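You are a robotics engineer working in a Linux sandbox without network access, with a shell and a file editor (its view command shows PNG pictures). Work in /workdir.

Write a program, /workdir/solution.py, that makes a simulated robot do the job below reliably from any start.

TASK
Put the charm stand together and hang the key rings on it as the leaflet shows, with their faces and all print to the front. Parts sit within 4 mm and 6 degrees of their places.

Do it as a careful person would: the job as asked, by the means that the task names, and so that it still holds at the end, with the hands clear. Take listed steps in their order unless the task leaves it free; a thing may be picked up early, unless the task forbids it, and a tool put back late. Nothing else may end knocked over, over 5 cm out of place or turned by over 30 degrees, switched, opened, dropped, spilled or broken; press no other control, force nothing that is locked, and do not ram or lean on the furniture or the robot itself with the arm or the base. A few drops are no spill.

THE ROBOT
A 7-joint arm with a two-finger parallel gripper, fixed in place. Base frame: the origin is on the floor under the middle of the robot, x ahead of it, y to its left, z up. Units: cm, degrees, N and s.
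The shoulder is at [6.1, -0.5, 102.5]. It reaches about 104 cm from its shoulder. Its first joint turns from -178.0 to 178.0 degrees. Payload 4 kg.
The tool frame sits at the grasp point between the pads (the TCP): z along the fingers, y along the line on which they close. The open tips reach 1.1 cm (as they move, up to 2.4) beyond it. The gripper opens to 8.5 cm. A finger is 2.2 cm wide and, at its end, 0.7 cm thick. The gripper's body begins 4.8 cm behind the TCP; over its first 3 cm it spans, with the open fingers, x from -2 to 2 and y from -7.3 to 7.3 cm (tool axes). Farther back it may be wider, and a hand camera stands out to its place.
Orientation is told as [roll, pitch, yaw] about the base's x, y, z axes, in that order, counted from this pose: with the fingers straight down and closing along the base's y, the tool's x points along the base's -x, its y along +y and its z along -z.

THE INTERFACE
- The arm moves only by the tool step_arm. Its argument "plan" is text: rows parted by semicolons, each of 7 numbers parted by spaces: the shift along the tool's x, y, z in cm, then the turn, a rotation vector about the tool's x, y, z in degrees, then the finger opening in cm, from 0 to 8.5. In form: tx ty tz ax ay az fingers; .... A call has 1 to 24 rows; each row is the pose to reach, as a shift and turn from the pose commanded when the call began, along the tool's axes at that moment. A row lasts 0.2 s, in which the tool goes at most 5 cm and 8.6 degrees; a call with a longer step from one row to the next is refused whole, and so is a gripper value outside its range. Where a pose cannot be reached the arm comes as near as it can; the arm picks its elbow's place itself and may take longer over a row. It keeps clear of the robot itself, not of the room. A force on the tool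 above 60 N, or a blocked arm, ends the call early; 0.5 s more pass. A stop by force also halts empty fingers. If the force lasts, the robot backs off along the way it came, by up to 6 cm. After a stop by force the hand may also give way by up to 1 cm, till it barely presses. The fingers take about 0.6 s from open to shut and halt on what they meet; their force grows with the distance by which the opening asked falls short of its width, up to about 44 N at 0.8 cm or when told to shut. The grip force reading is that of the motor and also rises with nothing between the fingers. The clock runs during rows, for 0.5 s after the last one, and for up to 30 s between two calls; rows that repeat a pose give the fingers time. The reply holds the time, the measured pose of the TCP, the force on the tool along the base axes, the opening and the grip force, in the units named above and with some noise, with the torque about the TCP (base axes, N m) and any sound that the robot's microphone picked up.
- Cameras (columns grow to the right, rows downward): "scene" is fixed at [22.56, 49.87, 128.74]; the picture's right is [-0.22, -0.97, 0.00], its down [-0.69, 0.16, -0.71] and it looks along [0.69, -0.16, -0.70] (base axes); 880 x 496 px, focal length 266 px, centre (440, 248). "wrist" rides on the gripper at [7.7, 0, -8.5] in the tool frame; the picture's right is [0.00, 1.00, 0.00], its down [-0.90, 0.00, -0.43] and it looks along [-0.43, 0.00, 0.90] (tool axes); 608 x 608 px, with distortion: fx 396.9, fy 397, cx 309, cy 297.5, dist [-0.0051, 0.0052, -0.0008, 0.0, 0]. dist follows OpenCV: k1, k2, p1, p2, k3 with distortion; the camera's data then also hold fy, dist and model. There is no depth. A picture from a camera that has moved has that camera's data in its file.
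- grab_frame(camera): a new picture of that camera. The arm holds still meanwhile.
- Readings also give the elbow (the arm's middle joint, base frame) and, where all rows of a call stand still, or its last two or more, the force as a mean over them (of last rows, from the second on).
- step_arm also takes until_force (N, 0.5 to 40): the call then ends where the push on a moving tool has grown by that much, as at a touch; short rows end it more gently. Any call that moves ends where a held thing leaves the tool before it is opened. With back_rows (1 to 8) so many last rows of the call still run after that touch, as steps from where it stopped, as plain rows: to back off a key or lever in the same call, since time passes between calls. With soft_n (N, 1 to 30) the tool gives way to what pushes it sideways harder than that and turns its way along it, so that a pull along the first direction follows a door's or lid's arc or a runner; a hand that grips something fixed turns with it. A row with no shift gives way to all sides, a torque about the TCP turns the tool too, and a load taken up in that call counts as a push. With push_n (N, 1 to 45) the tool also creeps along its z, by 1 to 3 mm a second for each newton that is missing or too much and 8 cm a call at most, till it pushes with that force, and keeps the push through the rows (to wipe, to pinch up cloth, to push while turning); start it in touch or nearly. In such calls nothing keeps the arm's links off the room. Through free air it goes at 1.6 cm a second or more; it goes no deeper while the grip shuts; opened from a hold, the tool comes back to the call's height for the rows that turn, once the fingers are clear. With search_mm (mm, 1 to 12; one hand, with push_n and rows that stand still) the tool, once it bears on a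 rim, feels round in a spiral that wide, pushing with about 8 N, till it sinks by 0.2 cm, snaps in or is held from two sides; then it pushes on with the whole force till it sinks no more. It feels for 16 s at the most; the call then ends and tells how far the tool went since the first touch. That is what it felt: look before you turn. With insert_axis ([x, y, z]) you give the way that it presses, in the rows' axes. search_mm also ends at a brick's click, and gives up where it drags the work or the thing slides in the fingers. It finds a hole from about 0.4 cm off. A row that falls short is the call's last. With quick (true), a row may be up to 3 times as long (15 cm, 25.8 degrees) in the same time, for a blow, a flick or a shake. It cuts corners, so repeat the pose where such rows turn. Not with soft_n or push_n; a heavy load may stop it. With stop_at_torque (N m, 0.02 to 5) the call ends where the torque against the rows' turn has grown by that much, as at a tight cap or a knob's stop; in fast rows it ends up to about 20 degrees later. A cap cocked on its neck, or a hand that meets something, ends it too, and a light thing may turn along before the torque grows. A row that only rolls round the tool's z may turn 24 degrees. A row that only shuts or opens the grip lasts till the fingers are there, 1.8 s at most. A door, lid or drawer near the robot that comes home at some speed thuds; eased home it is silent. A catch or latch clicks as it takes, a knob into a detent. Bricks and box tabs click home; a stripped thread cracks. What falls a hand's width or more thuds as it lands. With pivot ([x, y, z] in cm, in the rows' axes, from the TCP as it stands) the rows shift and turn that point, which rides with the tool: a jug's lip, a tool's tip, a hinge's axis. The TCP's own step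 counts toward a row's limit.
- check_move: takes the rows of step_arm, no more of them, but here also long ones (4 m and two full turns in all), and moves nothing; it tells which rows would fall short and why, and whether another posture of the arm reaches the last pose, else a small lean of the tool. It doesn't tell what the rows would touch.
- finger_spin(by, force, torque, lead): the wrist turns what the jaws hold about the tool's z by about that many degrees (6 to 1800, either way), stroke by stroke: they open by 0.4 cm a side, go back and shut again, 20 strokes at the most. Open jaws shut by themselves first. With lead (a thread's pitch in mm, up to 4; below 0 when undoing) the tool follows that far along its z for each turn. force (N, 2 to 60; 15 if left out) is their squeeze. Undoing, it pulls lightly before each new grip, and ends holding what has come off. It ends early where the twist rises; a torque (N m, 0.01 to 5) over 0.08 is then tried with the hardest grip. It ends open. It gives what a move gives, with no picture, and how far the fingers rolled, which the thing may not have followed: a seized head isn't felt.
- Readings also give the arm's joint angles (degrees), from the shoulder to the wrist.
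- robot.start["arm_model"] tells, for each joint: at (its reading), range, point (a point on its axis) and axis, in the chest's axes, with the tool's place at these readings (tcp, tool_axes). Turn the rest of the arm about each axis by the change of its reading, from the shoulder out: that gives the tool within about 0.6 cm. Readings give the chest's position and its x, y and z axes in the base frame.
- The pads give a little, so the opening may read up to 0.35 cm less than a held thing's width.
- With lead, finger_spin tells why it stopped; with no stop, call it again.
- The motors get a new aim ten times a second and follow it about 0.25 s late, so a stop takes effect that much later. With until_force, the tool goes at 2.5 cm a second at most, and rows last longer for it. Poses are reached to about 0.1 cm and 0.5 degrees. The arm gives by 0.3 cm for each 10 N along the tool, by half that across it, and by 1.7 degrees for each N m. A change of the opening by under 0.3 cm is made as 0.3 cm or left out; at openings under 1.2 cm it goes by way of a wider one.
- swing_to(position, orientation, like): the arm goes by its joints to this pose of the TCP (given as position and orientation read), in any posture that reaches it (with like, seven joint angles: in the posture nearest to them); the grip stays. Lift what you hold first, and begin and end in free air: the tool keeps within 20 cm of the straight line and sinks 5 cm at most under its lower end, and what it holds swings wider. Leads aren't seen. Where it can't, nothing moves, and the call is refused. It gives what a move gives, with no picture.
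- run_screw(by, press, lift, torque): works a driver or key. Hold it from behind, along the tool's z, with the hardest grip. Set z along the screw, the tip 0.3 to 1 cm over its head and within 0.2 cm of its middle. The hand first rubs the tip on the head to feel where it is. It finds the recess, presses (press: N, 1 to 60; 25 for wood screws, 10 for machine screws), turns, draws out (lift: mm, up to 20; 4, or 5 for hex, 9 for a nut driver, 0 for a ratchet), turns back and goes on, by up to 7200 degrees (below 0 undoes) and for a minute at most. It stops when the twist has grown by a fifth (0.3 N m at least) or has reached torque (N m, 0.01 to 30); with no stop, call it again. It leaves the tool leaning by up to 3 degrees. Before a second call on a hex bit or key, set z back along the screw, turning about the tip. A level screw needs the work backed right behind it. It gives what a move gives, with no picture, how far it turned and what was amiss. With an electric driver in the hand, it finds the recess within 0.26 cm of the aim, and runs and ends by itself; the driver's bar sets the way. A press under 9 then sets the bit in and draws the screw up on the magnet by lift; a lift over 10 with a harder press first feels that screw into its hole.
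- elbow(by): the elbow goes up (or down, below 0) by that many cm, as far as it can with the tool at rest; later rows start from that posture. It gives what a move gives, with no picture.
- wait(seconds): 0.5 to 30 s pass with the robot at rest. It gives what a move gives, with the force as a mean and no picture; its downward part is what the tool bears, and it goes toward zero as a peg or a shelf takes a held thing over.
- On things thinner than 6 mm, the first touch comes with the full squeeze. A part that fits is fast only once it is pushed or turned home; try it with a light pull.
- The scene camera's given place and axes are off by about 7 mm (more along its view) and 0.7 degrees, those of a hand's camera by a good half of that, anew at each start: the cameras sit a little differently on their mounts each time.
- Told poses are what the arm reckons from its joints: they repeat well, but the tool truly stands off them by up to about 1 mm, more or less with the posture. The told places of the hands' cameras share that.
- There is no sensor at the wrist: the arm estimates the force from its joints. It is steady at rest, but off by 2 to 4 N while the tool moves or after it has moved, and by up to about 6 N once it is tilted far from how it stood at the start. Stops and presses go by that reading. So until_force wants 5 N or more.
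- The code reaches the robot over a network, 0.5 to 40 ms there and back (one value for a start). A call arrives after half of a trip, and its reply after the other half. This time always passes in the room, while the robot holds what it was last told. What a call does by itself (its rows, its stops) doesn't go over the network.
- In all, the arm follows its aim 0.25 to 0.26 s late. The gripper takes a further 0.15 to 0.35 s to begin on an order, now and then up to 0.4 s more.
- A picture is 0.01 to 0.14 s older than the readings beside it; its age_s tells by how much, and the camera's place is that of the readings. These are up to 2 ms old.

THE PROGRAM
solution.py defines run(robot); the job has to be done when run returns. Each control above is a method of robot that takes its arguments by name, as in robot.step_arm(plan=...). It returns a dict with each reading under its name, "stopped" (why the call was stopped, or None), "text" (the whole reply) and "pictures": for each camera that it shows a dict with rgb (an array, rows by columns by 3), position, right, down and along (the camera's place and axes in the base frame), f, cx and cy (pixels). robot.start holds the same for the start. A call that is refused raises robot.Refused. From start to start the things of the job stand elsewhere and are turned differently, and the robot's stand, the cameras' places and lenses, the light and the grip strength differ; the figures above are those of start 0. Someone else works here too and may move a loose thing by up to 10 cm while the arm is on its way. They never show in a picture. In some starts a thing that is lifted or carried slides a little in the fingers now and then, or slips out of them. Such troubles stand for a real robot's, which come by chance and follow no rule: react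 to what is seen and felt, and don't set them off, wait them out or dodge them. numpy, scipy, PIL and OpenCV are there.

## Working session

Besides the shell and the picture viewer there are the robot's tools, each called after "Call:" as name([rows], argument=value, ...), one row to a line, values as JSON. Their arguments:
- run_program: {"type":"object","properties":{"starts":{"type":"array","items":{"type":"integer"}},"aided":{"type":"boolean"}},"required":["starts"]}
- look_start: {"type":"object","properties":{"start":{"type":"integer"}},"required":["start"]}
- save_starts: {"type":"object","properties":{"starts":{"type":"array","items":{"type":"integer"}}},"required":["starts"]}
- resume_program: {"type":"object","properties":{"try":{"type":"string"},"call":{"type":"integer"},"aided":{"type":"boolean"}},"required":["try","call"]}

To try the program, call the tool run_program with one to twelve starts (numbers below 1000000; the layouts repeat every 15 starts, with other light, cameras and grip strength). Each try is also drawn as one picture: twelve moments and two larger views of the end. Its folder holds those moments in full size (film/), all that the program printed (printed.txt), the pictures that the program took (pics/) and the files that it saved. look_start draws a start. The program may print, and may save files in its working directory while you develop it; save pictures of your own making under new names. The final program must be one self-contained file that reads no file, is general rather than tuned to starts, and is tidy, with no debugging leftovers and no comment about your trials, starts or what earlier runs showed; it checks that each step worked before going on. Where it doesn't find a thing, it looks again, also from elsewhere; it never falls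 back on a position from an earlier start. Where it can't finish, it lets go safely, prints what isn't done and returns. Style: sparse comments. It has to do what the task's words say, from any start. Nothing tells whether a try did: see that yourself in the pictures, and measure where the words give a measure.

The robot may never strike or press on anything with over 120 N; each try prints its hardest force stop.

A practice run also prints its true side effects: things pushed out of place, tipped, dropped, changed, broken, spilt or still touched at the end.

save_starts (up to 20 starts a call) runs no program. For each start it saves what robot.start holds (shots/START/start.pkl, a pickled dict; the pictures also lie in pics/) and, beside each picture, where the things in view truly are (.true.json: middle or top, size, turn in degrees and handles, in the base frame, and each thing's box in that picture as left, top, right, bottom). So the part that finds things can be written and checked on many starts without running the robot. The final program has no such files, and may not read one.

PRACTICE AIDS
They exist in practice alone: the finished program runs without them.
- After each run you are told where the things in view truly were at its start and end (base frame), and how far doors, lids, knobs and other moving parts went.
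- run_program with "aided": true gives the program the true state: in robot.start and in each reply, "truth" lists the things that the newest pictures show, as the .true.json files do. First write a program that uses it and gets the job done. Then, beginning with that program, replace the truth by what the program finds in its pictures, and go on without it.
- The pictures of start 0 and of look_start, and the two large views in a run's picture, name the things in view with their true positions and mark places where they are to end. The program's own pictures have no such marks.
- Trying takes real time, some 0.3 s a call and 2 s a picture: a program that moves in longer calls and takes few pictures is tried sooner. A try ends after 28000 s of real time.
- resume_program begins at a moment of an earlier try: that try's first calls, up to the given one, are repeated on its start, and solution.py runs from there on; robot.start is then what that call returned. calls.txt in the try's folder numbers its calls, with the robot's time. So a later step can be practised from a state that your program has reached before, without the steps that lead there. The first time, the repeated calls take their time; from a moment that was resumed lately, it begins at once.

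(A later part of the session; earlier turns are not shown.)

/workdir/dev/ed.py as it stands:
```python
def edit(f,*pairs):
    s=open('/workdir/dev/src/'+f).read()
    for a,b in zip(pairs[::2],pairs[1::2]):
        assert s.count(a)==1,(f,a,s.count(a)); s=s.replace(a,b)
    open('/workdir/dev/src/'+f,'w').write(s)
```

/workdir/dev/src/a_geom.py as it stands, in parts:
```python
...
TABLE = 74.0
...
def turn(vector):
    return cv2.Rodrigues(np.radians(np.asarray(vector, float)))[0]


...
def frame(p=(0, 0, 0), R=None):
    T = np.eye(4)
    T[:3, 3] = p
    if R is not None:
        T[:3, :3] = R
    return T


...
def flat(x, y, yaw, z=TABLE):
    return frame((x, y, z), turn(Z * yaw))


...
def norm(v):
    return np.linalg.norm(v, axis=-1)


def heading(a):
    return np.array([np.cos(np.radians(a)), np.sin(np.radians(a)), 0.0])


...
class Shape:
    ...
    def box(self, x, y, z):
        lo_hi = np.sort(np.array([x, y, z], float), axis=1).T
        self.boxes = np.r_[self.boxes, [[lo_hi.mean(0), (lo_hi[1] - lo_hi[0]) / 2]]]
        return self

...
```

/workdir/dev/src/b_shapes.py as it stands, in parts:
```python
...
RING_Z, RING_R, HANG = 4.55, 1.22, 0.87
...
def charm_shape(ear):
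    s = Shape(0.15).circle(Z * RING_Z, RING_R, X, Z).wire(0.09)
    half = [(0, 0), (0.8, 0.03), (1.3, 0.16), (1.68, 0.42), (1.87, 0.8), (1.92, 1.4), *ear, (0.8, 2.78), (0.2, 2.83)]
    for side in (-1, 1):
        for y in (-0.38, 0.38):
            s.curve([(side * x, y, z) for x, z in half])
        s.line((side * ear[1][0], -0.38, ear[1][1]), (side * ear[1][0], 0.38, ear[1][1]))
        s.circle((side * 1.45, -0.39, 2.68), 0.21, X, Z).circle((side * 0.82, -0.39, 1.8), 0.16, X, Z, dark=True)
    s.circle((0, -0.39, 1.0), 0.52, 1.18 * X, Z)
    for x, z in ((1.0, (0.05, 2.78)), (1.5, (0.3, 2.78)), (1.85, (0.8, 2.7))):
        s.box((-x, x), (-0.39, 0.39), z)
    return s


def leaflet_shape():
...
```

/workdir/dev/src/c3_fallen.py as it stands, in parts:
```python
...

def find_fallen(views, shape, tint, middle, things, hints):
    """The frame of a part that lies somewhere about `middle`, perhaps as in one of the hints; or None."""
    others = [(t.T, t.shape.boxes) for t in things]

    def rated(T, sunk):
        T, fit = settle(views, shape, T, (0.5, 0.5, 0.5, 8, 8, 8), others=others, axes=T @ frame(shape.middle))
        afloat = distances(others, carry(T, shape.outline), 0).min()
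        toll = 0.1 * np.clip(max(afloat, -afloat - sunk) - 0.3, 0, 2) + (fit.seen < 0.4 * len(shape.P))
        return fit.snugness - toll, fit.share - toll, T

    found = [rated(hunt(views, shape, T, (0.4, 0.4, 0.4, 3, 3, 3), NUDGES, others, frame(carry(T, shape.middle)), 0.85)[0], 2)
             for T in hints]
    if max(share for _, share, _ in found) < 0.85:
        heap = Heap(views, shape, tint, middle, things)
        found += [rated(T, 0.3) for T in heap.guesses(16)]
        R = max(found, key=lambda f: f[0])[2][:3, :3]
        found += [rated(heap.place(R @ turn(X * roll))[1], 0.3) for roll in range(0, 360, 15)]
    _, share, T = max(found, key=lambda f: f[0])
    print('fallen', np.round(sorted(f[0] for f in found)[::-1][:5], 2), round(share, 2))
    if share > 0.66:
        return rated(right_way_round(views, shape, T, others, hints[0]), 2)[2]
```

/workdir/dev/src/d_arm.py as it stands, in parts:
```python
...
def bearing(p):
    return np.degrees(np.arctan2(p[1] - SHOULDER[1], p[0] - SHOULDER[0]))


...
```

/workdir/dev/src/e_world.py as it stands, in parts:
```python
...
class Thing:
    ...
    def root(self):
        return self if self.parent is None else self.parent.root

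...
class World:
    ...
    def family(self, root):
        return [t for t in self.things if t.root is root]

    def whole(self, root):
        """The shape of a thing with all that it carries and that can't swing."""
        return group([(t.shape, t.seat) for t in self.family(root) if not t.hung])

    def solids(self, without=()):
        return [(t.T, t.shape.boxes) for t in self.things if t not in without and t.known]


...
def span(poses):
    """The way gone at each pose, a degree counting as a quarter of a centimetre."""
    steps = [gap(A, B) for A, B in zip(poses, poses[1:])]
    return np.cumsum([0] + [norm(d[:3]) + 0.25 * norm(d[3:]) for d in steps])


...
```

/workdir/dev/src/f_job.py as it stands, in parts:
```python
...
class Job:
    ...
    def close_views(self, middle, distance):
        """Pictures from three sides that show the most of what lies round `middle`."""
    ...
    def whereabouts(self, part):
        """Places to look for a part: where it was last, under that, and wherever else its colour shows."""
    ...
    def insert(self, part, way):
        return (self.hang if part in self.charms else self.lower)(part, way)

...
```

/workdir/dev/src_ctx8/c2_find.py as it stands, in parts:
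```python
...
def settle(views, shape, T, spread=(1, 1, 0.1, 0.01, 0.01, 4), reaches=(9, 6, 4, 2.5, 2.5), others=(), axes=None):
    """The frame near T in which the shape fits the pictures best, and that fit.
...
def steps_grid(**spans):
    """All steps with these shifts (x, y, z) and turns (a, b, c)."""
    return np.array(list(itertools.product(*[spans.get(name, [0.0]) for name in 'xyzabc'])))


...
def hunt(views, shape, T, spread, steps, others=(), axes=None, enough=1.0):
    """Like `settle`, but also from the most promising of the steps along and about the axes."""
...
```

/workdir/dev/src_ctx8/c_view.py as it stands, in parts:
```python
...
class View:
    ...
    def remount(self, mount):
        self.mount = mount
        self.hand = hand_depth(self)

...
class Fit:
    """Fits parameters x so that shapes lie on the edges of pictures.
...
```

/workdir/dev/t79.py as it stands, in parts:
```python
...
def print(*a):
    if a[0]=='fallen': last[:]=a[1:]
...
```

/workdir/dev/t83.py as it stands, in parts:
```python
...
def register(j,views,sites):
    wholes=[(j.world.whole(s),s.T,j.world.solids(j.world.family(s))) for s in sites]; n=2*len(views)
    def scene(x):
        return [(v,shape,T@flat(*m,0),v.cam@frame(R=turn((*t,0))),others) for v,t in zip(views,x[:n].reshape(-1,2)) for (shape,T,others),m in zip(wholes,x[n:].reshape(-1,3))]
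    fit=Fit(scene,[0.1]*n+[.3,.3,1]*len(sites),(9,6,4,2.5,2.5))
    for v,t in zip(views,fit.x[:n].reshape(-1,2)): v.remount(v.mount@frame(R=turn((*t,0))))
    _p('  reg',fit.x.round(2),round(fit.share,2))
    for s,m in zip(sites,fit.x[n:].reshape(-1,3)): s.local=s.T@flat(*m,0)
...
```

```bash
cd /workdir; sed -n 1,330p dev/src/f_job.py
```

```text
# ---------------------------------------------------------------- the job

LOOKOUTS = [(55, 42, 124, 35), (30, 36, 122, 25), (30, 60, 126, 42), (8, 62, 126, 42), (0, 45, 122, 32)]
DETOURS = [(0, 0, 0, 0), (9, -5, 4, 3), (-9, 4, -3, -4)]
SLIPS = steps_grid(x=(-0.1, 0, 0.1), z=np.arange(-4, 0.6, 0.1), b=np.arange(-10, 10.1))
TWISTS = steps_grid(y=np.arange(-0.9, 1.0, 0.1), b=(-2.5, 0, 2.5), c=np.arange(-30, 31, 3))
MISFITS = steps_grid(x=np.arange(-0.6, 0.7, 0.2), y=np.arange(-0.6, 0.7, 0.2), z=np.arange(0, 1.7, 0.2), b=(-4, -2, 0, 2, 4))
SCANT, BRUSH = 0.03, -0.29
CHARM_COLOURS = ('orange', 'yellow', 'green', 'blue')


def lookout(azimuth, radius, height, tilt):
    return aim_eye(SHOULDER * (1, 1, 0) + heading(azimuth) * radius + Z * height, azimuth, tilt)


class Job:
    def __init__(self, robot):
        self.arm, self.world = Arm(robot), World()
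        add = self.world.add
        self.base = add('base', BASE)
        self.panel_block, self.board_block = add('panel holder', PANEL_BLOCK), add('rail holder', BOARD_BLOCK)
        self.tag_block, self.rack = add('tag holder', TAG_BLOCK), add('key ring holder', RACK)
        self.panels = [add('side panel', PANEL, T, self.panel_block) for T in PANEL_SEATS]
        self.boards = [add(name, shape, T, self.board_block) for name, shape, T in
                       zip(('rail', 'rail', 'header'), (RAIL, RAIL, HEADER), BOARD_SEATS)]
        self.tag = add('price tag', TAG, TAG_SEAT, self.tag_block)
        self.dishes = [add(colour + ' dish', DISH, colour=colour) for colour in ('pink', 'green')]
        self.charms = [add('key ring', CAT, shift(x, y, 0.4), self.rack) for x, y in RACK_SLOTS]
        self.leaflet = add('leaflet', LEAFLET)
        self.pots = [add('pot', POT, colour=colour) for colour in ('red', 'teal')]
        self.scenery = [self.leaflet, *self.pots]
        self.sites = [self.base, self.panel_block, self.board_block, self.tag_block, self.rack]
        self.parts = [*self.panels, *self.boards, *self.dishes, self.tag, *self.charms]
        self.load, self.way, self.held, self.home, self.laying = None, None, None, None, False

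    # ---- seeing

    def find(self, root, plan):
        shape, rest, yaws, where = self.world.whole(root), flat(0, 0, 0), range(0, 360, 3), 1.0
        if root is self.leaflet:
            rest, yaws, where = LEAFLET_REST, range(-120, 0, 2), norm(plan.grid - SHOULDER[:2]) > 72
        elif root.colour:
            tint = plan.mean(TABLE + root.shape.P[0, 2], lambda v, uv: v.sample(uv, tinted(v, root.colour, 0.3)))
            P = np.dstack([plan.grid, np.full(tint.shape, TABLE + 2)])
            others = self.world.solids([root])
            yaws, where = [0], (cv2.blur(tint, (11, 11)) > 0.4) & (distances(others, P, 0) > 1)
        guesses = plan.guesses(shape, rest, yaws, 6, where)
        if root in (self.rack, self.tag_block):
            guesses = [T for T in both_ways(guesses) if T[:3, 1] @ (T[:3, 3] - SHOULDER) > 0]
        if root is self.leaflet:
            guesses = [T @ shift(x) for T in guesses for x in (-3, 0, 3)]
        return best_fit(plan.views, shape, guesses, 0.5)

    def sort_charms(self, views):
        """Two key rings of each colour, told by the order of their hues."""
        hues = []
        for charm in self.charms:
            P = carry(charm.T, list(itertools.product((-1.4, -1.1, -0.8, 0.8, 1.1, 1.4), (-0.2, 0, 0.2), (2, 2.4, 2.8))))
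            colours = np.concatenate([v.sample(uv)[v.open_at(uv)] for v, uv in [(v, v.project(P)) for v in views]])
            hue, strength, _ = cv2.cvtColor(colours[None] / 255, cv2.COLOR_RGB2HSV)[0].T
            hues.append(np.median((hue[strength >= np.median(strength)] + 30) % 360))
        for rank, i in enumerate(np.argsort(hues)):
            self.charms[i].colour = CHARM_COLOURS[rank // 2]
            self.charms[i].name = self.charms[i].colour + ' key ring'
            self.charms[i].shape = BEAR if self.charms[i].colour in ('yellow', 'blue') else CAT
        print('hues', np.round(hues), [c.colour for c in self.charms])

    def overview(self, attempt):
        """Pictures of the whole table, from other places at each attempt."""
        arm, views = self.arm, []
        if self.load is None:
            arm.grip = 8.5
        self.rise()
        arm.repose(self.perch(), 0)
        for spot in np.add(LOOKOUTS, DETOURS[attempt]) + np.multiply((0, 8, 8, 0), self.load is not None):
            self.travel(raised(lookout(*spot), 0))
            views.append(arm.picture())
        return views

    def close_views(self, middle, distance):
        """Pictures from three sides that show the most of what lies round `middle`."""
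        solids, options, chosen = self.world.solids(), [], []
        around = middle + steps_grid(x=(-5, 0, 5), y=(-5, 0, 5), z=[1])[:, :3]
        for side, tilt, d in itertools.product(range(-45, 46, 15), (20, 35, 50, 65, 80), (distance, distance - 5)):
            back = -aim(middle, bearing(middle) + side, tilt)[:3, :3] @ LENS[:3, :3] @ (0, -0.2, 0.98)
            T = aim_eye(middle + d * back, bearing(middle) + side, tilt)
            if reach_margin(T) > 1 and carry(T, -WRIST_BACK * Z)[0] > 0 and clearance(solids, hand_balls(8.5), [T])[0] > 3:
                hidden = np.any([blocked(middle + d * back, around, *solid) for solid in solids], 0).mean()
                options.append((hidden + abs(side) / 500 + tilt / 300 + (d < distance) / 20, back, T))
        for _ in range(min(3, len(options))):
            chosen.append(min(options, key=lambda o: o[0] - min([0.5] + [norm(o[1] - c[1]) for c in chosen])))
        self.arm.grip, views = 8.5, []
        for _, _, T in sorted(chosen, key=lambda c: bearing(c[2][:3, 3])):
            with contextlib.suppress(Trouble):
                self.travel(T)
                views.append(self.arm.picture())
        return views

    def survey(self):
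        arm = self.arm
        arm.move(raised(arm.T, 116))
        for attempt in range(len(DETOURS)):
            views = self.overview(attempt)
            if arm.lens is None:
                arm.mount, arm.lens = calibrate(views)
            if arm.lens is not None:
                self.take_stock(views, [t for t in self.world.things if t.parent is None])
                if all(t.known for t in self.sites + self.parts):
                    self.sort_charms(views)
                    for part in self.parts:
                        part.tint = tint_of(views, part.shape, part.T, self.world.solids([part]))
                    return arm.picture()
        raise Trouble('these were not found: ' + ', '.join(t.name for t in self.sites + self.dishes if not t.known))

    def take_stock(self, views, roots):
        plan = Plan(views)
        for root in roots:
            T = self.find(root, plan)
            if T is not None:
                root.local, root.lost = T, False
            print('found', root.name, None if T is None else (T[:3, 3].round(2), round(yaw_of(T), 1)))

    def seek(self):
        """Finds the things that aren't where they were; a holder that isn't found has lost its parts."""
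        for attempt in range(len(DETOURS)):
            lost = [site for site in self.sites if site.lost]
            if lost:
                self.take_stock(self.overview(attempt), lost)
        if self.base.lost:
            raise Trouble('the base is not found')
        for part in self.parts:
            if part.parent in self.sites and part.parent.lost:
                self.lose(part)
        for site in self.sites:
            site.lost = False
        for part in self.parts:
            if part.lost and self.load is None:
                self.locate(part)

    def whereabouts(self, part):
        """Places to look for a part: where it was last, under that, and wherever else its colour shows."""
        likeliest, last = (carry(T, part.shape.middle) for T in (part.hints[0], part.T))
        if likeliest[2] > TABLE + 8:
            yield likeliest
        yield np.r_[last[:2], TABLE + 1]
        plan, radius = Plan(self.overview(0)), part.shape.radius
        like = plan.mean(TABLE + 1, lambda v, uv: v.sample(uv, likeness(v, part.tint, radius / 2)))
        like = cv2.blur(like, (int(radius / plan.cell),) * 2) * (np.abs(norm(plan.grid - SHOULDER[:2]) - 66) < 28)
        for thing in self.parts:
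            if thing.known:
                like *= box_distance(np.dstack([plan.grid, 0 * like + thing.T[2, 3]]), thing.T, thing.shape.boxes) > 2
        for _, xy in plan.peaks(like, 4, 14):
            yield np.r_[xy, TABLE + 1]

    def locate(self, part):
        shape, world = part.shape, self.world
        for middle in self.whereabouts(part):
            views = self.close_views(middle, 24 + shape.radius)
            if not views:
                continue
            for site in self.sites:
                if norm((site.T[:3, 3] - middle)[:2]) < 22 and len(world.whole(site).P):
                    T, fit = settle(views, world.whole(site), site.T, others=world.solids(world.family(site)))
                    site.local = T if fit.share > 0.5 else site.local
            T = find_fallen(views, shape, part.tint, middle, [t for t in world.things if t.known], part.hints)
            if T is not None:
                part.local = T @ frame(R=turn(Z * -yaw_of(T) * T[2, 2] * (shape is DISH)))
                print('located', part.name, carry(T, shape.middle).round(1), 'axes up', T[2, :3].round(2))
                part.lost, part.fallen, part.hints = False, True, []
                return
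        part.lost, part.local = False, None
        raise Trouble('the %s is not found' % part.name)

    def lose(self, part, *hints):
        part.put(part.T)
        part.place, part.lost, part.hints = None, True, [*hints, part.T]

    def look(self, root):
        """Updates where a thing stands, with all that it carries."""
        view = self.arm.picture()
        others = self.world.solids([t for t in self.world.family(root) if not t.hung])
        axes = frame(carry(root.T, root.shape.middle * (root in self.parts)))
        if root.fallen:
            T, fit = settle([view], root.shape, root.T, (0.05, 0.05, 0.03, 0.1, 0.1, 0.2), (4, 2.5, 2.5), others, axes)
        else:
            T, fit = hunt([view], self.world.whole(root), root.T, (0.7, 0.7, 0.1, 0.1, 0.1, 2), NUDGES, others, axes, 0.58)
        print('look', root.name, gap(root.T, T).round(2), round(fit.share, 2), fit.seen)
        if fit.share < (0.3 if span([root.T, T])[-1] < 0.7 else 0.5):
            root.lost = True
            if root in self.parts:
                self.lose(root)
            raise Trouble('the %s is not where it was' % root.name)
        root.local = T
        return view

    def examine(self, part, views):
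        """Updates how a part sits on what carries it; False if it isn't seen there."""
        if part.hung:
            part.local = part.place @ shift(y=-0.3)
            axes, spread, steps = part.T @ shift(z=RING_Z + RING_R), (0.08, 0.4, 0.02, 0.4, 2, 8), TWISTS
        else:
            axes, spread, steps = part.T @ frame(part.shape.middle), (0.3, 0.3, 0.3, 2, 2, 2), MISFITS
        T, fit = hunt(views, part.shape, part.T, spread, steps, self.world.solids([part]), axes, 0.78)
        print('seen', part.name, (gap(part.T, T) if part.place is None else misfit(part.shape, self.base.T @ part.place, T)).round(2), round(fit.share, 2), fit.seen)
        if fit.share > 0.55 and part.place is not None:
            part.put(T, self.base)
            if part.seated() and not part.hung:
                part.local = part.place
        return fit.share > 0.55

    def look_at_load(self, view):
        """Finds how the load sits in the fingers: it can slide and turn between the pads, mostly downwards."""
        part = self.load
        pads = view.tool @ shift(z=tip_reach(view.width) - 1)
        across = np.cross(pads[:3, 1], Z - 0.01 * pads[:3, 2])
        across /= norm(across)
        axes = frame(pads[:3, 3], np.c_[across, pads[:3, 1], np.cross(across, pads[:3, 1])])
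        if part in self.boards:
            T, fit = settle([view], part.shape, view.tool @ self.held, (0.08, 0.03, 0.15, 0.2, 0.4, 0.2), axes=axes)
        if part not in self.boards or fit.share < 0.55:
            slips = SLIPS if part in self.panels + self.boards else SLIPS[SLIPS[:, 2] > -1.7]
            T, fit = hunt([view.unmasked()], part.shape, view.tool @ self.held, (0.08, 0.03, 0.4, 0.2, 1.5, 0.2), slips, (), axes)
        d = gap(axes, T @ inv(view.tool @ self.held) @ axes)
        print('load', d.round(2), round(fit.share, 2), fit.seen, round(self.arm.width, 2))
        if fit.share < 0.55:
            print('! load unseen')
            return
        part.local = inv(view.tool) @ T
        if norm(d[:3]) > 0.3 or abs(d[4]) > 2.5:
            print('SLID')
            self.held = part.local

    # ---- planning

    def steps(self):
        """The leaflet's steps: the parts that may be used, and the place."""
        steps = [(self.panels, place) for place in PANEL_PLACES[::-1]]
        steps += list(zip((self.boards[1::-1], self.boards[1::-1], self.boards[2:]), BOARD_PLACES))
        steps += [([dish], DISH_PLACES[dish.colour]) for dish in self.dishes] + [([self.tag], TAG_PLACE)]
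        return steps + [([c for c in self.charms if c.colour == colour], place) for colour, place in CHARM_PLACES]

    def standing(self, parts):
        """Those that still wait where they stood; of the rails, only the one that is to go first."""
        return [p for p in parts if p.parent is not self.base and not p.fallen][:1 if parts[0].shape is RAIL else 2]

    def best_way(self, parts, place):
        """The merit, the part and the way; the merit is below 0 if the hand can't do it."""
        best = -np.inf, None, None
        for part in parts:
            solids, options = self.world.solids([part]), list(ways(part.shape, place))
            if part.fallen:
                options += ways_from_fallen(part.shape, place)
            for way in sorted(options, key=lambda way: way.cost):
                if best[0] < way.merit(1.5):
                    room = way.room_to_take(part.shape, part.T, solids) - 2 * self.has_failed(part, way)
                    if best[0] < way.merit(room):
                        room = min(room, way.room_to_set(self.base.T, solids))
                        best = max(best, (way.merit(room), part, way), key=lambda option: option[0])
        return best

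    @staticmethod
    def has_failed(part, way):
        return sum(np.allclose(way.take, take) for take in part.missed) > (part.parent is not None)

    def best_rest(self, part, site):
        """The merit, a way to lay a part down better on that site, and how it will lie there."""
        solids, shape = self.world.solids([part]), part.shape
        takes = [(way, way.room_to_take(shape, part.T, solids)) for way in holds(shape) if not self.has_failed(part, way)]
        best = -np.inf, None, None
        for choice in rests(shape):
            if best[0] > SCANT or any(span([site.T @ lying, part.T])[-1] < 8 for _, lying in choice):
                break
            for (loose, lying), (hold, room) in itertools.product(choice, takes):
                if hold.merit(room) > max(best[0], BRUSH):
                    way = hold.along(straight_down(loose))
                    merit = way.merit(min(room, way.room_to_set(site.T, solids), way.room_to_open(site.T, solids)))
                    best = max(best, (merit, way, lying), key=lambda option: option[0])
        return best

    def prospects(self, base):
        """The merit of each step if the base stood there."""
        saved = [(t, t.parent, t.local) for t in self.world.things]
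        self.base.local, merits = base, []
        for parts, place in self.steps():
            value, part, way = self.best_way(self.standing(parts), place)
            part.parent, part.local = self.base, place
            merits.append(value)
        for thing, parent, local in saved:
            thing.parent, thing.local = parent, local
        return np.array(merits)

    # ---- moving

    def route(self, start, goal, load=None, grasp=None):
        balls = hand_balls(max(self.arm.width, self.arm.grip))
        if load is not None:
            P = carry(load.local if grasp is None else inv(grasp), load.shape.outline)
            balls = np.r_[balls, np.c_[P, 0 * P[:, 0]]]
        return route(self.world.solids([load]), balls, start, goal)

    def ease(self, q, waypoints):
        """1 if the arm can follow the waypoints from that posture well off its limits and the things; less if not."""
        chain = self.arm.chain
        poses = path_poses(waypoints, 3)
        angles, joints = (a[len(poses) > 3:] for a in chain.follow(q, poses))
        limits = np.minimum(angles - chain.range[:, 0], chain.range[:, 1] - angles)[:, [0, 1, 2, 4, 5, 6]].min()
        forearm = np.array([joints[:, 3] * t + joints[:, 5] * (1 - t) for t in np.linspace(0, 1, 8)])
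        room = distances(self.world.solids(), forearm, 5.5).min()
        return min(1, limits / 15, room / 3, (joints[:, 3, 2].min() - 95) / 12)

    def perch(self):
        return lookout(bearing(self.arm.T[:3, 3]), 54, 126 + 8 * (self.load is not None), 36)

    def rise(self):
        """Takes the hand up above everything, by the way that is easiest on the joints."""
        arm, perch = self.arm, self.perch()
        if arm.T[2, 3] < perch[2, 3] - 2:
            goals = [raised(between(arm.T, perch, t), perch[2, 3] - 1) for t in (0.7, 0.4, 0.1)]
            routes = [[arm.T, *self.route(arm.T, T, self.load)] for T in [perch, *goals] if reach_margin(T) > 0]
            best = max(routes, key=lambda way: min(0.5, self.ease(arm.q, way)) + 9 * arm.reaches(path_poses(way, 3)))
            arm.move(*best[1:], rest=3)
        if arm.T[2, 3] < perch[2, 3] - 8:
            raise Trouble('the arm was stopped on its way up')

    def limber(self, waypoints, enough=1.0):
        """Changes the arm's posture, high above the table, if the waypoints ahead ask for it."""
        arm, perch, options = self.arm, self.perch(), []
```

```bash
cd /workdir; sed -n 331,660p dev/src/f_job.py; cat dev/t83.py
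```

```text
        def ahead(T):
            return [T, *self.route(T, waypoints[0], self.load), *waypoints]

        path = ahead(arm.T)
        now = self.ease(arm.q, path) if arm.reaches(path_poses(path, 3)) else -0.3
        for hub in (perch, raised(frame(perch[:3, 3], waypoints[0][:3, :3]), 0)):
            if max([now] + [1.5 * option[0] for option in options]) < enough and reach_margin(hub) > 0:
                path, postures = ahead(hub), arm.chain.postures(hub)
                options += [(self.ease(q, path) - 0.15 * (q[5] < 0), hub, kind) for kind, q in enumerate(postures)]
        options = sorted([option for option in options if option[0] > now + 0.1], key=lambda option: -option[0])
        if now < 0 or options:
            print('ease', round(now, 2), np.round([o[0] for o in options[:5]], 2))
        for _, hub, kind in options[:5]:
            self.rise()
            if arm.repose(hub, kind) and arm.reaches(path_poses(ahead(arm.T), 3)):
                return
            print('! posture')

    def travel(self, goal, *then):
        self.limber([goal, *then], 0.15)
        if not self.arm.move(*self.route(self.arm.T, goal, self.load), rest=3):
            raise Trouble('the arm was stopped on its way')

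    # ---- the base

    def turn_base(self):
        """Slides the base round till its front is towards the robot and all its places can be reached."""
        for _ in range(6):
            slides = Slides(self.base.T, self.world.solids([self.base]))
            goals = list(slides.goals(6))
            worth = [np.minimum(self.prospects(slides.frame(goal)), 0.6).sum() - 0.05 * i for i, goal in enumerate(goals)]
            legs = slides.legs(goals[np.argmax(worth)]) if goals else []
            print('slide', np.round(worth, 2), [len(p) for _, p in legs])
            if not legs or (abs(wrap(yaw_of(self.base.T) - yaw_of(legs[-1][1][-1]))) < 25
                            and np.minimum(self.prospects(self.base.T), 0.6).sum() > max(worth) - 0.1):
                return
            self.slide(*legs[0])

    def slide(self, grasp, path):
        arm, base = self.arm, self.base
        arm.grip = WALL_OPENING
        hover = shift(z=5) @ grasp
        self.limber([path[0] @ hover] + [T @ grasp for T in path] + [path[-1] @ hover])
        self.travel(base.T @ hover)
        self.look(base)
        entry = shift(np.sign(grasp[0, 3]) * ((WALL_OPENING - WALL) / 2 - 0.13)) @ grasp
        arm.move(base.T @ shift(z=WALL_DEPTH + 0.8) @ entry, step=2)
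        self.look(base)
        arm.move(base.T @ shift(z=WALL_DEPTH + 0.5) @ entry)
        arm.move(base.T @ entry, step=0.4, until_force=10)
        if gap(base.T, arm.T @ inv(entry))[2] < 0.3:
            arm.fingers(0)
            arm.picture()
            if abs(arm.width - WALL) < 0.4 and norm(gap(path[0], base.T)[:3]) < 1:
                print('slid', arm.move(*[T @ grasp for T in path[1:]], step=1.0, angle=3))
                base.local = arm.T @ inv(grasp)
            arm.fingers(WALL + 0.4)
        arm.move(shift(z=5) @ arm.T, step=1.5)
        self.look(base)

    # ---- the parts

    def grip(self, part, way):
        arm, planned = self.arm, part.T
        arm.grip = way.opening
        part.missed.append(way.take)
        self.travel(part.T @ way.standoff, *way.taking(part.T))
        view = self.look(part.root)
        if norm(gap(planned, part.T)[:3]) > 1:
            part.missed.pop()
            raise Trouble('the %s has moved' % part.name)
        standoff, _, take, _ = way.taking(part.T)
        arm.move(standoff, take, step=1.5, until_force=12)
        reached = span([arm.T, take])[-1] < 0.8
        if reached:
            arm.fingers(0)
        if not reached or abs(arm.width - way.width) > 0.45:
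            arm.fingers(way.opening)
            arm.move(standoff, step=1.5)
            if part.parent is None or not self.examine(part, [view, arm.picture()]):
                self.lose(part)
            raise Trouble('the %s was not gripped' % part.name)
        d = gap(np.eye(4), inv(arm.T) @ part.T @ way.take)
        print('held', d.round(2), arm.width)
        self.home = part.T
        part.parent, part.local, part.place, part.missed = arm, nudge(d * (1, 0, 1, 0, 1, 0)) @ inv(way.grasp), None, []
        self.load, self.held, self.way, arm.span = part, part.local, way, arm.width

    def take(self, part, way, site, laying=False):
        taking, setting, self.laying = way.taking(part.T), way.setting(site.T), laying
        self.limber([*taking, *self.route(taking[-1], setting[0], part, way.grasp), *setting])
        self.grip(part, way)
        self.lift()

    def lift(self):
        arm, part = self.arm, self.load
        goal = part.T[2, 3] + 3.5
        for _ in range(3):
            if goal - part.T[2, 3] > 0.5:
                arm.move(shift(z=goal - part.T[2, 3]) @ arm.T, step=1.0, until_force=25)
                self.look_at_load(arm.picture())

    def holding(self, T, site=None):
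        """The tool's frame that brings the load to T in the frame of a site, by default the base."""
        return (site or self.base).T @ T @ inv(self.load.local)

    def sight(self):
        self.look_at_load(self.look(self.base))

    def lower(self, part, way):
        """Lowers the part into its seat; where it catches, it is rocked about under a light pressure."""
        arm, place = self.arm, way.path[-1]

        def above(T):
            return gap(self.base.T @ T, part.T)[2]

        if above(way.path[2]) > -0.5:
            arm.move(self.holding(way.path[2]), step=0.7, until_force=8)
        for T in [T for T in way.path[3:-1] if above(T) > -0.5] + [shift(z=-0.4) @ place]:
            sways, last = way.sways, np.inf
            while not arm.move(self.holding(T), step=0.4, angle=2, until_force=7, free=False):
                print('off', gap(self.base.T @ place, part.T).round(2))
                stuck, last = above(T) > last - 0.4, above(T)
                if above(place) < (way.doubt if stuck else 0.35):
                    return True
                sways = sways[1:] if stuck else way.sways
                if not sways:
                    return False
                arm.rows([self.holding(shift(z=last - 0.15) @ T @ nudge(d)) for d in sways[0]], free=False)
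        print('off free', gap(self.base.T @ place, part.T).round(2))
        return True

    def hang(self, part, way):
        return all(self.arm.move(self.holding(T), step=0.8, until_force=8) for T in way.path[2:])

    def insert(self, part, way):
        return (self.hang if part in self.charms else self.lower)(part, way)

    def deliver(self, part, way):
        arm = self.arm
        self.travel(*map(self.holding, way.path))
        self.sight()
        for _ in range(3):
            arm.move(self.holding(way.path[1]), step=1.0)
            self.sight()
            if self.insert(part, way):
                return
            print('! again')
        arm.move(self.holding(way.path[1]), step=1.0)
        raise Trouble('the %s does not go in' % part.name)

    def release(self, parent, local):
        arm, part = self.arm, self.load
        part.parent, part.local, self.load, arm.span = parent, local, None, 0
        arm.fingers(self.way.release)
        arm.move(arm.T @ shift(z=-STANDOFF), step=1.5)

    def lay_anew(self, part, way, site, lying):
        """Lays a fallen part down where, and so that, it is better to take."""
        arm = self.arm
        print('RELAY', part.name, way.width, carry(way.grasp, Z * 2).round(1), way.grasp[:3, 2].round(2), lying[:3, 1:3].T.round(1).tolist())
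        way.release = way.opening
        self.take(part, way, site, laying=True)
        self.travel(*[self.holding(T, site) for T in way.path])
        self.look_at_load(self.look(site))
        arm.move(*[self.holding(T, site) for T in way.path[1:3]], step=1.0, until_force=10)
        arm.move(self.holding(way.path[-1], site), step=0.5, until_force=6)
        self.release(site, lying)
        self.lose(part)
        self.locate(part)

    def fetch(self, parts, place):
        """Takes one of the parts, a fallen one first, in a way that suits the place."""
        for _ in range(5):
            free = [p for p in parts if p.place is None and p.known]
            if not free:
                raise Trouble('there is no %s for it' % parts[0].name)
            standing = self.standing(free)
            merit, part, way = self.best_way([p for p in free if p.fallen] or standing, place)
            if part.fallen and merit < SCANT:
                site = self.base if part in self.panels + self.boards else self.panel_block
                rest_merit, rest_way, lying = self.best_rest(part, site)
                print('rest', round(rest_merit, 2))
                if rest_merit > (SCANT if standing else max(merit, BRUSH)):
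                    self.lay_anew(part, rest_way, site, lying)
                    continue
                if standing:
                    merit, part, way = self.best_way(standing, place)
                elif merit < BRUSH:
                    self.lose(part)
                    raise Trouble('the %s lies where the hand cannot take it' % part.name)
            print('STEP', part.name, round(merit, 2), 'tilt', round(np.degrees(np.arccos(-way.grasp[2, 2]))), way.width, round(way.cost, 1))
            self.take(part, way, self.base)
            for other in free:
                if other.fallen and other is not part:
                    self.lose(other)
            return
        raise Trouble('the %s does not come to lie right' % parts[0].name)

    def assemble(self, parts, place):
        """One step of the leaflet."""
        part = next((p for p in parts if p.place is place), None)
        again = part is not None
        if again:
            _, part, way = self.best_way([part], place)
            self.grip(part, way)
            self.insert(part, way)
        else:
            if self.load is None:
                self.fetch(parts, place)
            part = self.load
            self.deliver(part, self.way)
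        part.place, part.fallen = place, False
        self.release(self.base, place)
        self.check(part, self.look(self.base))
        if not (part.hung or part.seated(0.7 if again else 0.4)):
            raise Trouble('the %s is not quite in its place' % part.name)

    def check(self, part, view):
        """Finds how a part sits in its place, if need be with a second look."""
        if not self.examine(part, [view]):
            self.travel(self.viewpoint(part))
            if not self.examine(part, [self.look(self.base)]):
                self.lose(part)
                raise Trouble('the %s is not in its place' % part.name)

    def viewpoint(self, part):
        p = carry(part.place, part.shape.middle)
        return self.base.T @ aim_eye(np.array([0.5 * p[0], -22, 0.7 * p[2] + 20]), 90, 62)

    def straighten(self, charm, place):
        """Two finger tips astride the peg push the ring along it to its place, which also squares it."""
        arm, depth = self.arm, -0.08
        if not charm.hung:
            self.assemble([charm], place)
        for _ in range(7):
            arm.grip = FORK
            self.travel(self.base.T @ place @ shift(y=-3.5) @ RING_PUSH)
            self.check(charm, self.look(self.base))
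            _, y, _, _, _, twist = misfit(charm.shape, place, charm.local)
            if abs(y + 0.05) < 0.23 and abs(twist) < 3.3:
                return
            depth = max(depth + 0.08, y + 0.15)
            if depth > 0.35:
                print('! rehang')
                self.assemble([charm], place)
                depth = -0.08
                continue
            print('push', round(depth, 2))
            stops = [self.base.T @ place @ shift(y=y) @ RING_PUSH for y in (-1.3, depth, depth - 0.6)]
            arm.move(stops[0], step=1.0, until_force=8)
            arm.move(stops[1], step=0.2, until_force=8)
            arm.move(stops[2], step=0.2, rest=0)
        raise Trouble('the %s does not hang square' % charm.name)

    # ---- the whole

    def let_go(self):
        """Sets the load down where it came from or, failing that, on what lies below."""
        arm, part = self.arm, self.load
        if part is None:
            return
        with contextlib.suppress(Trouble):
            self.travel(shift(z=4) @ self.home @ inv(part.local))
        with contextlib.suppress(Trouble):
            arm.move(shift(z=TABLE - carry(part.T, part.shape.outline)[:, 2].min()) @ arm.T, step=0.6, until_force=6)
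        self.release(None, part.T)
        self.lose(part, self.home)

    def persist(self, step, *args):
        """Does a step; where it goes wrong, looks for what is lost and tries again. False if it stays undone."""
        arm = self.arm
        for attempt in range(7):
            try:
                self.seek()
                step(*args)
                return True
            except (Trouble, arm.robot.Refused) as trouble:
                print('TROUBLE', trouble)
            if arm.slipped:
                part, self.load, arm.span = self.load, None, 0
                print('! DROP', part.name, part.T[:3, 3].round(1))
                self.lose(part, self.home)
                arm.move(arm.T @ shift(z=-5), shift(z=5) @ arm.T @ shift(z=-5), step=1.5, until_force=15)
            elif attempt in (3, 6) or self.laying:
                self.let_go()
        return False

    def build(self):
        self.survey()
        self.persist(self.turn_base)
        for parts, place in self.steps():
            if not self.persist(self.assemble, parts, place) and parts[0].shape in (PANEL, RAIL):
                return
            row = [c for c in self.charms if c.place is not None and c.place[2, 3] == place[2, 3]]
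            for charm in sorted(row, key=lambda c: c.place[0, 3]) if len(row) == len(PEGS) else ():
                self.persist(self.straighten, charm, charm.place)

    def report(self):
        undone = [parts[0].name for parts, place in self.steps()
                  if not any(p.place is place and p.seated(0.5) for p in parts)]
        print('Not in place: ' + ', '.join(undone) if undone else 'The stand is built and the key rings are hung.')


def run(robot):
    job = Job(robot)
    for stage in (job.build, job.let_go, job.rise):
        try:
            stage()
        except (Trouble, robot.Refused) as trouble:
            print('Stopped:', trouble)
    job.report()
exec(open('/workdir/dev/t79.py').read().split("def one")[0])
def register(j,views,sites):
    wholes=[(j.world.whole(s),s.T,j.world.solids(j.world.family(s))) for s in sites]; n=2*len(views)
    def scene(x):
        return [(v,shape,T@flat(*m,0),v.cam@frame(R=turn((*t,0))),others) for v,t in zip(views,x[:n].reshape(-1,2)) for (shape,T,others),m in zip(wholes,x[n:].reshape(-1,3))]
    fit=Fit(scene,[0.1]*n+[.3,.3,1]*len(sites),(9,6,4,2.5,2.5))
    for v,t in zip(views,fit.x[:n].reshape(-1,2)): v.remount(v.mount@frame(R=turn((*t,0))))
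    _p('  reg',fit.x.round(2),round(fit.share,2))
    for s,m in zip(sites,fit.x[n:].reshape(-1,3)): s.local=s.T@flat(*m,0)
for o in [o for o in B if o['run']+':'+o['name'] in sys.argv[1:]]:
    j,V,part=state(o['run'],o['name']); vs=[V[k] for k in o['ks']]; t=o['t']
    def rate(G):
        others=j.world.solids([part]); T,f=settle(vs,RAIL,G,(.5,.5,.5,8,8,8),others=others,axes=G@frame(RAIL.middle))
        return round(f.snugness,2),round(f.share,2),(carry(T,RAIL.middle)-t['centre']).round(1).tolist(),round(np.degrees(np.arccos(T[2,2]))-t['tilt'])
    Us=[flat(*t['centre'][:2],t['yaw']+f,t['centre'][2])@frame(R=turn(X*s*t['tilt']))@frame(-RAIL.middle) for s in(-1,1) for f in (0,180)]
    _p(o['run'],o['name'],max(map(rate,Us)), [(x['name'][:5],(x['centre']-carry(th.T,th.shape.middle)).round(1).tolist()) for x in vs[0].truth for th in (j.base,j.boards[2]) if th.name in x['name']])
    register(j,vs,[s for s in j.sites if norm(s.T[:2,3]-t['centre'][:2])<35]); _p('  ',max(map(rate,Us)))
    FULL=group([(RAIL,np.eye(4)),(RAIL_PEGS,np.eye(4))]); FULL.boxes=RAIL_PEGS.boxes; FULL.pitch=.25
    others=j.world.solids([part]); U=max(Us,key=rate); ims=[]
    for S in (RAIL,FULL):
      for r in (-20,-10,0,10):
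        best=[]
        for dy,dz in itertools.product((0,.3,.6),(-.2,.2)):
            G=shift(-.2,dy,dz)@U@frame(RAIL.middle,turn(X*r))@frame(-RAIL.middle); T,f=settle(vs,S,G,(.5,.5,.5,8,8,8),(4,2.5,2.5),others=others,axes=G@frame(RAIL.middle))
            best.append((round(f.snugness,2),round(f.share,2),(carry(T,RAIL.middle)-t['centre']).round(1).tolist(),round(np.degrees(np.arccos(T[2,2]))-t['tilt']),T))
        b=max(best,key=lambda b:b[0]); _p(r,b[:4])
        if S is FULL and r==0: ims=[draw2(v,[(S,b[4],others)],1.5)[120:620,250:750] for v in vs]
    tile(ims,cols=3)
```

```bash
cd /workdir; cp -r dev/src dev/src_ctx10; cat dev/ed.py; cat dev/t79.py; cat dev/go.sh; cat dev/x11.py
```

```text
def edit(f,*pairs):
    s=open('/workdir/dev/src/'+f).read()
    for a,b in zip(pairs[::2],pairs[1::2]):
        assert s.count(a)==1,(f,a,s.count(a)); s=s.replace(a,b)
    open('/workdir/dev/src/'+f,'w').write(s)
# locator benchmark: python3 dev/t79.py [filter]
exec(open('/workdir/dev/t60.py').read().split("if __name__")[0])
import os; os.environ['OMP_NUM_THREADS']='1'; cv2.setNumThreads(1)
from multiprocessing import Pool
B=pickle.load(open('/workdir/dev/bench.pkl','rb')); _p=print; last=[]
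def print(*a):
    if a[0]=='fallen': last[:]=a[1:]
def one(o):
    j,V,part=state(o['run'],o['name']); vs=[V[k] for k in o['ks']]; t=o['t']; t0=time.time()
    things=[th for th in j.world.things if th is not part and th.local is not None and th.known]
    mid=np.r_[t['centre'][:2],75]+(2,-3,0)
    T=find_fallen(vs,part.shape,o['tint'],mid,things,[o['home']])
    if T is None: r='NONE'; ok=False
    else:
        e=norm(carry(T,part.shape.middle)-t['centre']); a=np.degrees(np.arccos(np.clip(T[2,2],-1,1)))-t['tilt']; ok=e<.45 and abs(a)<5; r='%.2f %.0f'%(e,a)
    return ok,'%s %s %s tilt %d: %s %s %s %ds'%(o['run'],o['name'],part.name,t['tilt'],r,last[0][:3],last[1],time.time()-t0),last[1]
if __name__=='__main__':
    R=Pool(2).map(one,[o for o in B if len(sys.argv)<2 or any(a in o['run']+':'+o['name'] for a in sys.argv[1:])],1)
    for ok,s,_ in R:
        if not ok or len(sys.argv)>1: _p(s)
    _p(sum(r[0] for r in R),len(R),np.sort([r[2] for r in R if r[0]]))
#!/bin/bash
# go.sh 'DROPS expr' LAST 'ROWS'
cd /workdir; (cat dev/x11.py; echo "DROPS=lambda rng: $1"; echo "LAST=${2:-99}"; echo "ROWS=${3:-(5,17)}") > /tmp/x.py; python3 dev/build.py /tmp/x.py
# DEV: whole job with injected drops. DROPS(n) -> steps to drop at, LAST = last step
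def inject(j,which,rows):
    rng=np.random.default_rng(int(abs(LOG.start['pictures']['scene']['position'][0]*1000))); st=dict(load=None,left=None,done=set()); which=which(rng)
    class R:
        def __getattr__(s,n): return getattr(LOG,n)
        def step_arm(s,plan,**o):
            if j.load is not st['load']:
                st['load']=j.load; st['left']=None
                if j.load is not None and j.k not in st['done'] and j.k in which: st['done'].add(j.k); st['left']=int(rng.integers(*rows))
            R_=plan.split('; ')
            if st['left'] is not None:
                if st['left']<len(R_):
                    k=min(st['left'],19); st['left']=None; w='%.2f'%min(8.5,j.arm.span+1.0)
                    R_=R_[:k]+[' '.join(r.split()[:6]+[w]) for r in (R_[k:]+R_[-1:]*4)[:4]]
                    LOG.step_arm(plan='; '.join(R_)); print('! INJECT',j.load.name)
                    return LOG.step_arm(plan='0 0 0 0 0 0 0')
                st['left']-=len(R_)
            return LOG.step_arm(plan=plan,**o)
    j.arm.robot=R()
class End(BaseException): pass
_init,_persist,_locate=Job.__init__,Job.persist,Job.locate
def init(j,robot):
    global J; _init(j,robot); J=j; j.k=-1; j.n=0; inject(j,DROPS,ROWS)
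def persist(j,step,*args):
    if step.__name__=='assemble':
        j.k+=1
        if j.k>LAST: raise End()
    return _persist(j,step,*args)
def locate(j,part):
    _locate(j,part); j.extra=(j.world.things.index(part),part.T[:3,3]); save(j,'L%d'%j.n); j.n+=1
Job.__init__,Job.persist,Job.locate=init,persist,locate
_job=run
def run(robot):
    import traceback
    try: _job(robot); print('DONE')
    except End: J.rise(); print('DONE')
    except Exception: print('! CRASH',traceback.format_exc()[-900:])
    finally: save(J,'end'); robot.grab_frame(camera='scene')
```

```bash
cd /workdir; cat > /tmp/e.py <<'EOF'
import sys; sys.path.insert(0,'/workdir/dev')
from ed import edit
edit('c3_fallen.py',
'''def find_fallen(views''','''def register(views, sites):
    """Turns each camera a little and slides the sites (shape, frame, others) till all agree; gives their frames."""
    count = 2 * len(views)

    def unpack(x):
        return ([frame(R=turn((*angles, 0))) for angles in x[:count].reshape(-1, 2)],
                [T @ flat(*step, 0) for (_, T, _), step in zip(sites, x[count:].reshape(-1, 3))])

    def scene(x):
        turns, frames = unpack(x)
        return [(view, shape, T, view.cam @ R, others)
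                for view, R in zip(views, turns) for (shape, _, others), T in zip(sites, frames)]

    fit = Fit(scene, [0.1] * count + [0.4, 0.4, 1.5] * len(sites), (9, 6, 4, 2.5, 2.5))
    print('  reg', fit.x.round(2), round(fit.share, 2))
    turns, frames = unpack(fit.x * (fit.share > 0.5))
    for view, R in zip(views, turns):
        view.remount(view.mount @ R)
    return frames


def find_fallen(views''',
'''        T, fit = settle(views, shape, T, (0.5, 0.5, 0.5, 8, 8, 8), others=others, axes=T @ frame(shape.middle))
''','''        T, fit = max((settle(views, shape, T, (0.5, 0.5, 0.5, 8, 8, 8), reaches, others, T @ frame(shape.middle))
                      for reaches in ((9, 6, 4, 2.5, 2.5), (4, 3, 2.5, 2.5))), key=lambda f: f[1].snugness)
''')
edit('f_job.py',
'''            for site in self.sites:
                if norm((site.T[:3, 3] - middle)[:2]) < 22 and len(world.whole(site).P):
                    T, fit = settle(views, world.whole(site), site.T, others=world.solids(world.family(site)))
                    site.local = T if fit.share > 0.5 else site.local
''','''            self.align(views, middle)
''',
'''    def locate(self, part):
        shape, world = part.shape, self.world
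        for middle in self.whereabouts(part):
            views = self.close_views(middle, 24 + shape.radius)
''','''    def align(self, views, middle):
        """Makes the pictures agree with one another by the holders round `middle`."""
        world = self.world
        near = sorted(self.sites, key=lambda site: norm(site.T[:3, 3] - middle))[:3]
        frames = register(views, [(world.whole(site), site.T, world.solids(world.family(site))) for site in near])
        for site, T in zip(near, frames):
            site.local = T

    def locate(self, part):
        shape, world, eyes = part.shape, self.world, []
        for middle in self.whereabouts(part):
            views = self.close_views(middle, 24 + shape.radius, eyes)
''',
'''    def close_views(self, middle, distance):
        """Pictures from three sides that show the most of what lies round `middle`."""
''','''    def close_views(self, middle, distance, eyes):
        """Pictures from three sides, not those of the `eyes` so far, that show the most of what lies round `middle`."""
''',
'''                options.append((hidden + abs(side) / 500 + tilt / 300 + (d < distance) / 20, back, T))
        for _ in range(min(3, len(options))):
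            chosen.append(min(options, key=lambda o: o[0] - min([0.5] + [norm(o[1] - c[1]) for c in chosen])))
        self.arm.grip, views = 8.5, []
        for _, _, T in sorted(chosen, key=lambda c: bearing(c[2][:3, 3])):
''','''                options.append((hidden + abs(side) / 500 + tilt / 300 + (d < distance) / 20, middle + d * back, T))
        for _ in range(min(3, len(options))):
            _, eye, T = min(options, key=lambda o: o[0] - min([0.5] + [norm(o[1] - e) / distance for e in eyes]))
            eyes.append(eye)
            chosen.append(T)
        self.arm.grip, views = 8.5, []
        for T in sorted(chosen, key=lambda T: bearing(T[:3, 3])):
''',
'''        yield np.r_[last[:2], TABLE + 1]
''','''        yield from [np.r_[last[:2], TABLE + 1]] * 2
''',
'''            T, fit = settle([view], root.shape, root.T, (0.05, 0.05, 0.03, 0.1, 0.1, 0.2), (4, 2.5, 2.5), others, axes)
''','''            T, fit = hunt([view], root.shape, root.T, (0.05, 0.05, 0.03, 0.1, 0.1, 0.2), JOLTS, others, axes, 0.6)
''',
'''        if fit.share < (0.3 if span([root.T, T])[-1] < 0.7 else 0.5):
''','''        if fit.share < (0.3 if span([root.T, T])[-1] < 0.7 and not root.fallen else 0.5):
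''',
'''MISFITS = ''','''JOLTS = steps_grid(x=np.arange(-0.3, 0.4, 0.15), y=np.arange(-0.3, 0.4, 0.15))
MISFITS = ''')
edit('b_shapes.py','''        s.box((-x, x), (-0.39, 0.39), z)
''','''        s.box((-x, x), (-0.39, 0.39), z)
    for x, z, _ in (RING_R * heading(a) for a in range(0, 181, 45)):
        s.box((x - 0.02, x + 0.02), (-0.02, 0.02), (RING_Z + z - 0.02, RING_Z + z + 0.02))
''')
EOF
python3 /tmp/e.py; sed -i 's/^    T=find_fallen(vs/    j.align(vs,mid); T=find_fallen(vs/' dev/t79.py; cat dev/t60.py | head -40; ls dev/*.py | tr '\n' ' '
```

```text
exec(open('/workdir/dev/m1.py').read())
import collections
def state(run,name):
    j,V=getjob(run,name); part=j.world.things[j.extra[0]]; return j,V,part
def why_take(j,part,hold):
    way=Way(*hold[:3],[],0); taking=way.taking(part.T); wide=hand_balls(way.opening)
    reach=min(map(reach_margin,taking))
    own=(box_distance(carry(way.grasp,BODY_BALLS[:,:3]),np.eye(4),part.shape.boxes)-BODY_BALLS[:,3]).min()
    tb=min((carry(T,wide[:,:3])[:,2]-wide[:,3]).min() for T in taking)-TABLE
    return reach,own,tb,closest(j,part,wide[PAD_BALLS:],taking),closest(j,part,wide[:PAD_BALLS],taking)
if __name__=='__main__':
  ims=[]
  for run,name in (('029_start143','L1'),('029_start143','L2'),('029_start144','L0'),('029_start145','L0')):
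    j,V,part=state(run,name); B=j.board_block.T
    print(run,name,part.name,carry(inv(B)@part.T,part.shape.middle).round(1),(inv(B)@part.T)[:3,:3].round(2).T.tolist(), 'block',B[:3,3].round(1),round(yaw_of(B)),round(bearing(B[:3,3])))
    rows=[]
    for hold in holds(part.shape):
        r=why_take(j,part,hold)
        if r[0]>0 and r[1]>0.3: rows.append((min(r[2],r[3][0],r[4][0]*8+1),hold,r))
    rows.sort(key=lambda r:-r[0])
    for s,h,r in rows[:5]: print('  ',round(s,2),h[1],carry(h[0],Z*2).round(1),h[0][:3,2].round(2),np.round(r[:3],1),r[3][:3],r[4][:3])
    n=[int(l.split()[-1]) for l in open(glob.glob(f'/workdir/runs/{run}/calls.log')[0]) if l.startswith('SAVED '+name)][0]
    v=V[max(i for i in V if i<=n)]; ims.append(draw2(v,[(part.shape,part.T)],.7))
  tile(ims,cols=4)
dev/bench.py dev/build.py dev/c2_old.py dev/dd.py dev/devtail.py dev/ed.py dev/ends.py dev/inject.py dev/lg.py dev/lib0.py dev/m1.py dev/m10.py dev/m2.py dev/m3.py dev/m4.py dev/m5.py dev/m6.py dev/m7.py dev/m8.py dev/m9.py dev/meas0.py dev/mont.py dev/replay.py dev/score.py dev/sl.py dev/slips.py dev/t1.py dev/t10.py dev/t11.py dev/t12.py dev/t13.py dev/t2.py dev/t20.py dev/t21.py dev/t22.py dev/t23.py dev/t24.py dev/t25.py dev/t26.py dev/t27.py dev/t3.py dev/t30.py dev/t31.py dev/t32.py dev/t32b.py dev/t33.py dev/t4.py dev/t40.py dev/t41.py dev/t42.py dev/t43.py dev/t5.py dev/t50.py dev/t51.py dev/t6.py dev/t60.py dev/t61.py dev/t62.py dev/t63.py dev/t64.py dev/t65.py dev/t66.py dev/t67.py dev/t68.py dev/t69.py dev/t7.py dev/t70.py dev/t71.py dev/t72.py dev/t73.py dev/t74.py dev/t75.py dev/t76.py dev/t77.py dev/t78.py dev/t79.py dev/t8.py dev/t80.py dev/t81.py dev/t82.py dev/t83.py dev/t9.py dev/x1.py dev/x10.py dev/x11.py dev/x2.py dev/x3.py dev/x4.py dev/x5.py dev/x6.py dev/x7.py dev/x8.py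 dev/x8b.py dev/x8s.py dev/x9.py dev/x9s.py dev/x_survey.py 
```

```bash
cd /workdir; export OMP_NUM_THREADS=1; timeout 570 python3 dev/t79.py 2>&1 | tail -12
```

```text
030_start145 L9 header tilt 90: NONE [0.25 0.23 0.22] 0.35 9s
032_start151 L3 rail tilt 64: NONE [0.5  0.5  0.48] 0.61 30s
44 46 [0.7  0.86 0.86 0.86 0.87 0.87 0.88 0.88 0.88 0.89 0.9  0.91 0.91 0.92 0.92 0.92 0.92 0.93 0.93 0.93 0.94 0.94 0.94 0.94 0.94 0.94 0.94 0.95 0.95 0.95 0.95 0.95 0.96 0.96 0.96 0.97 0.97 0.98 0.98
 0.98 0.98 0.98 0.99 0.99]
```

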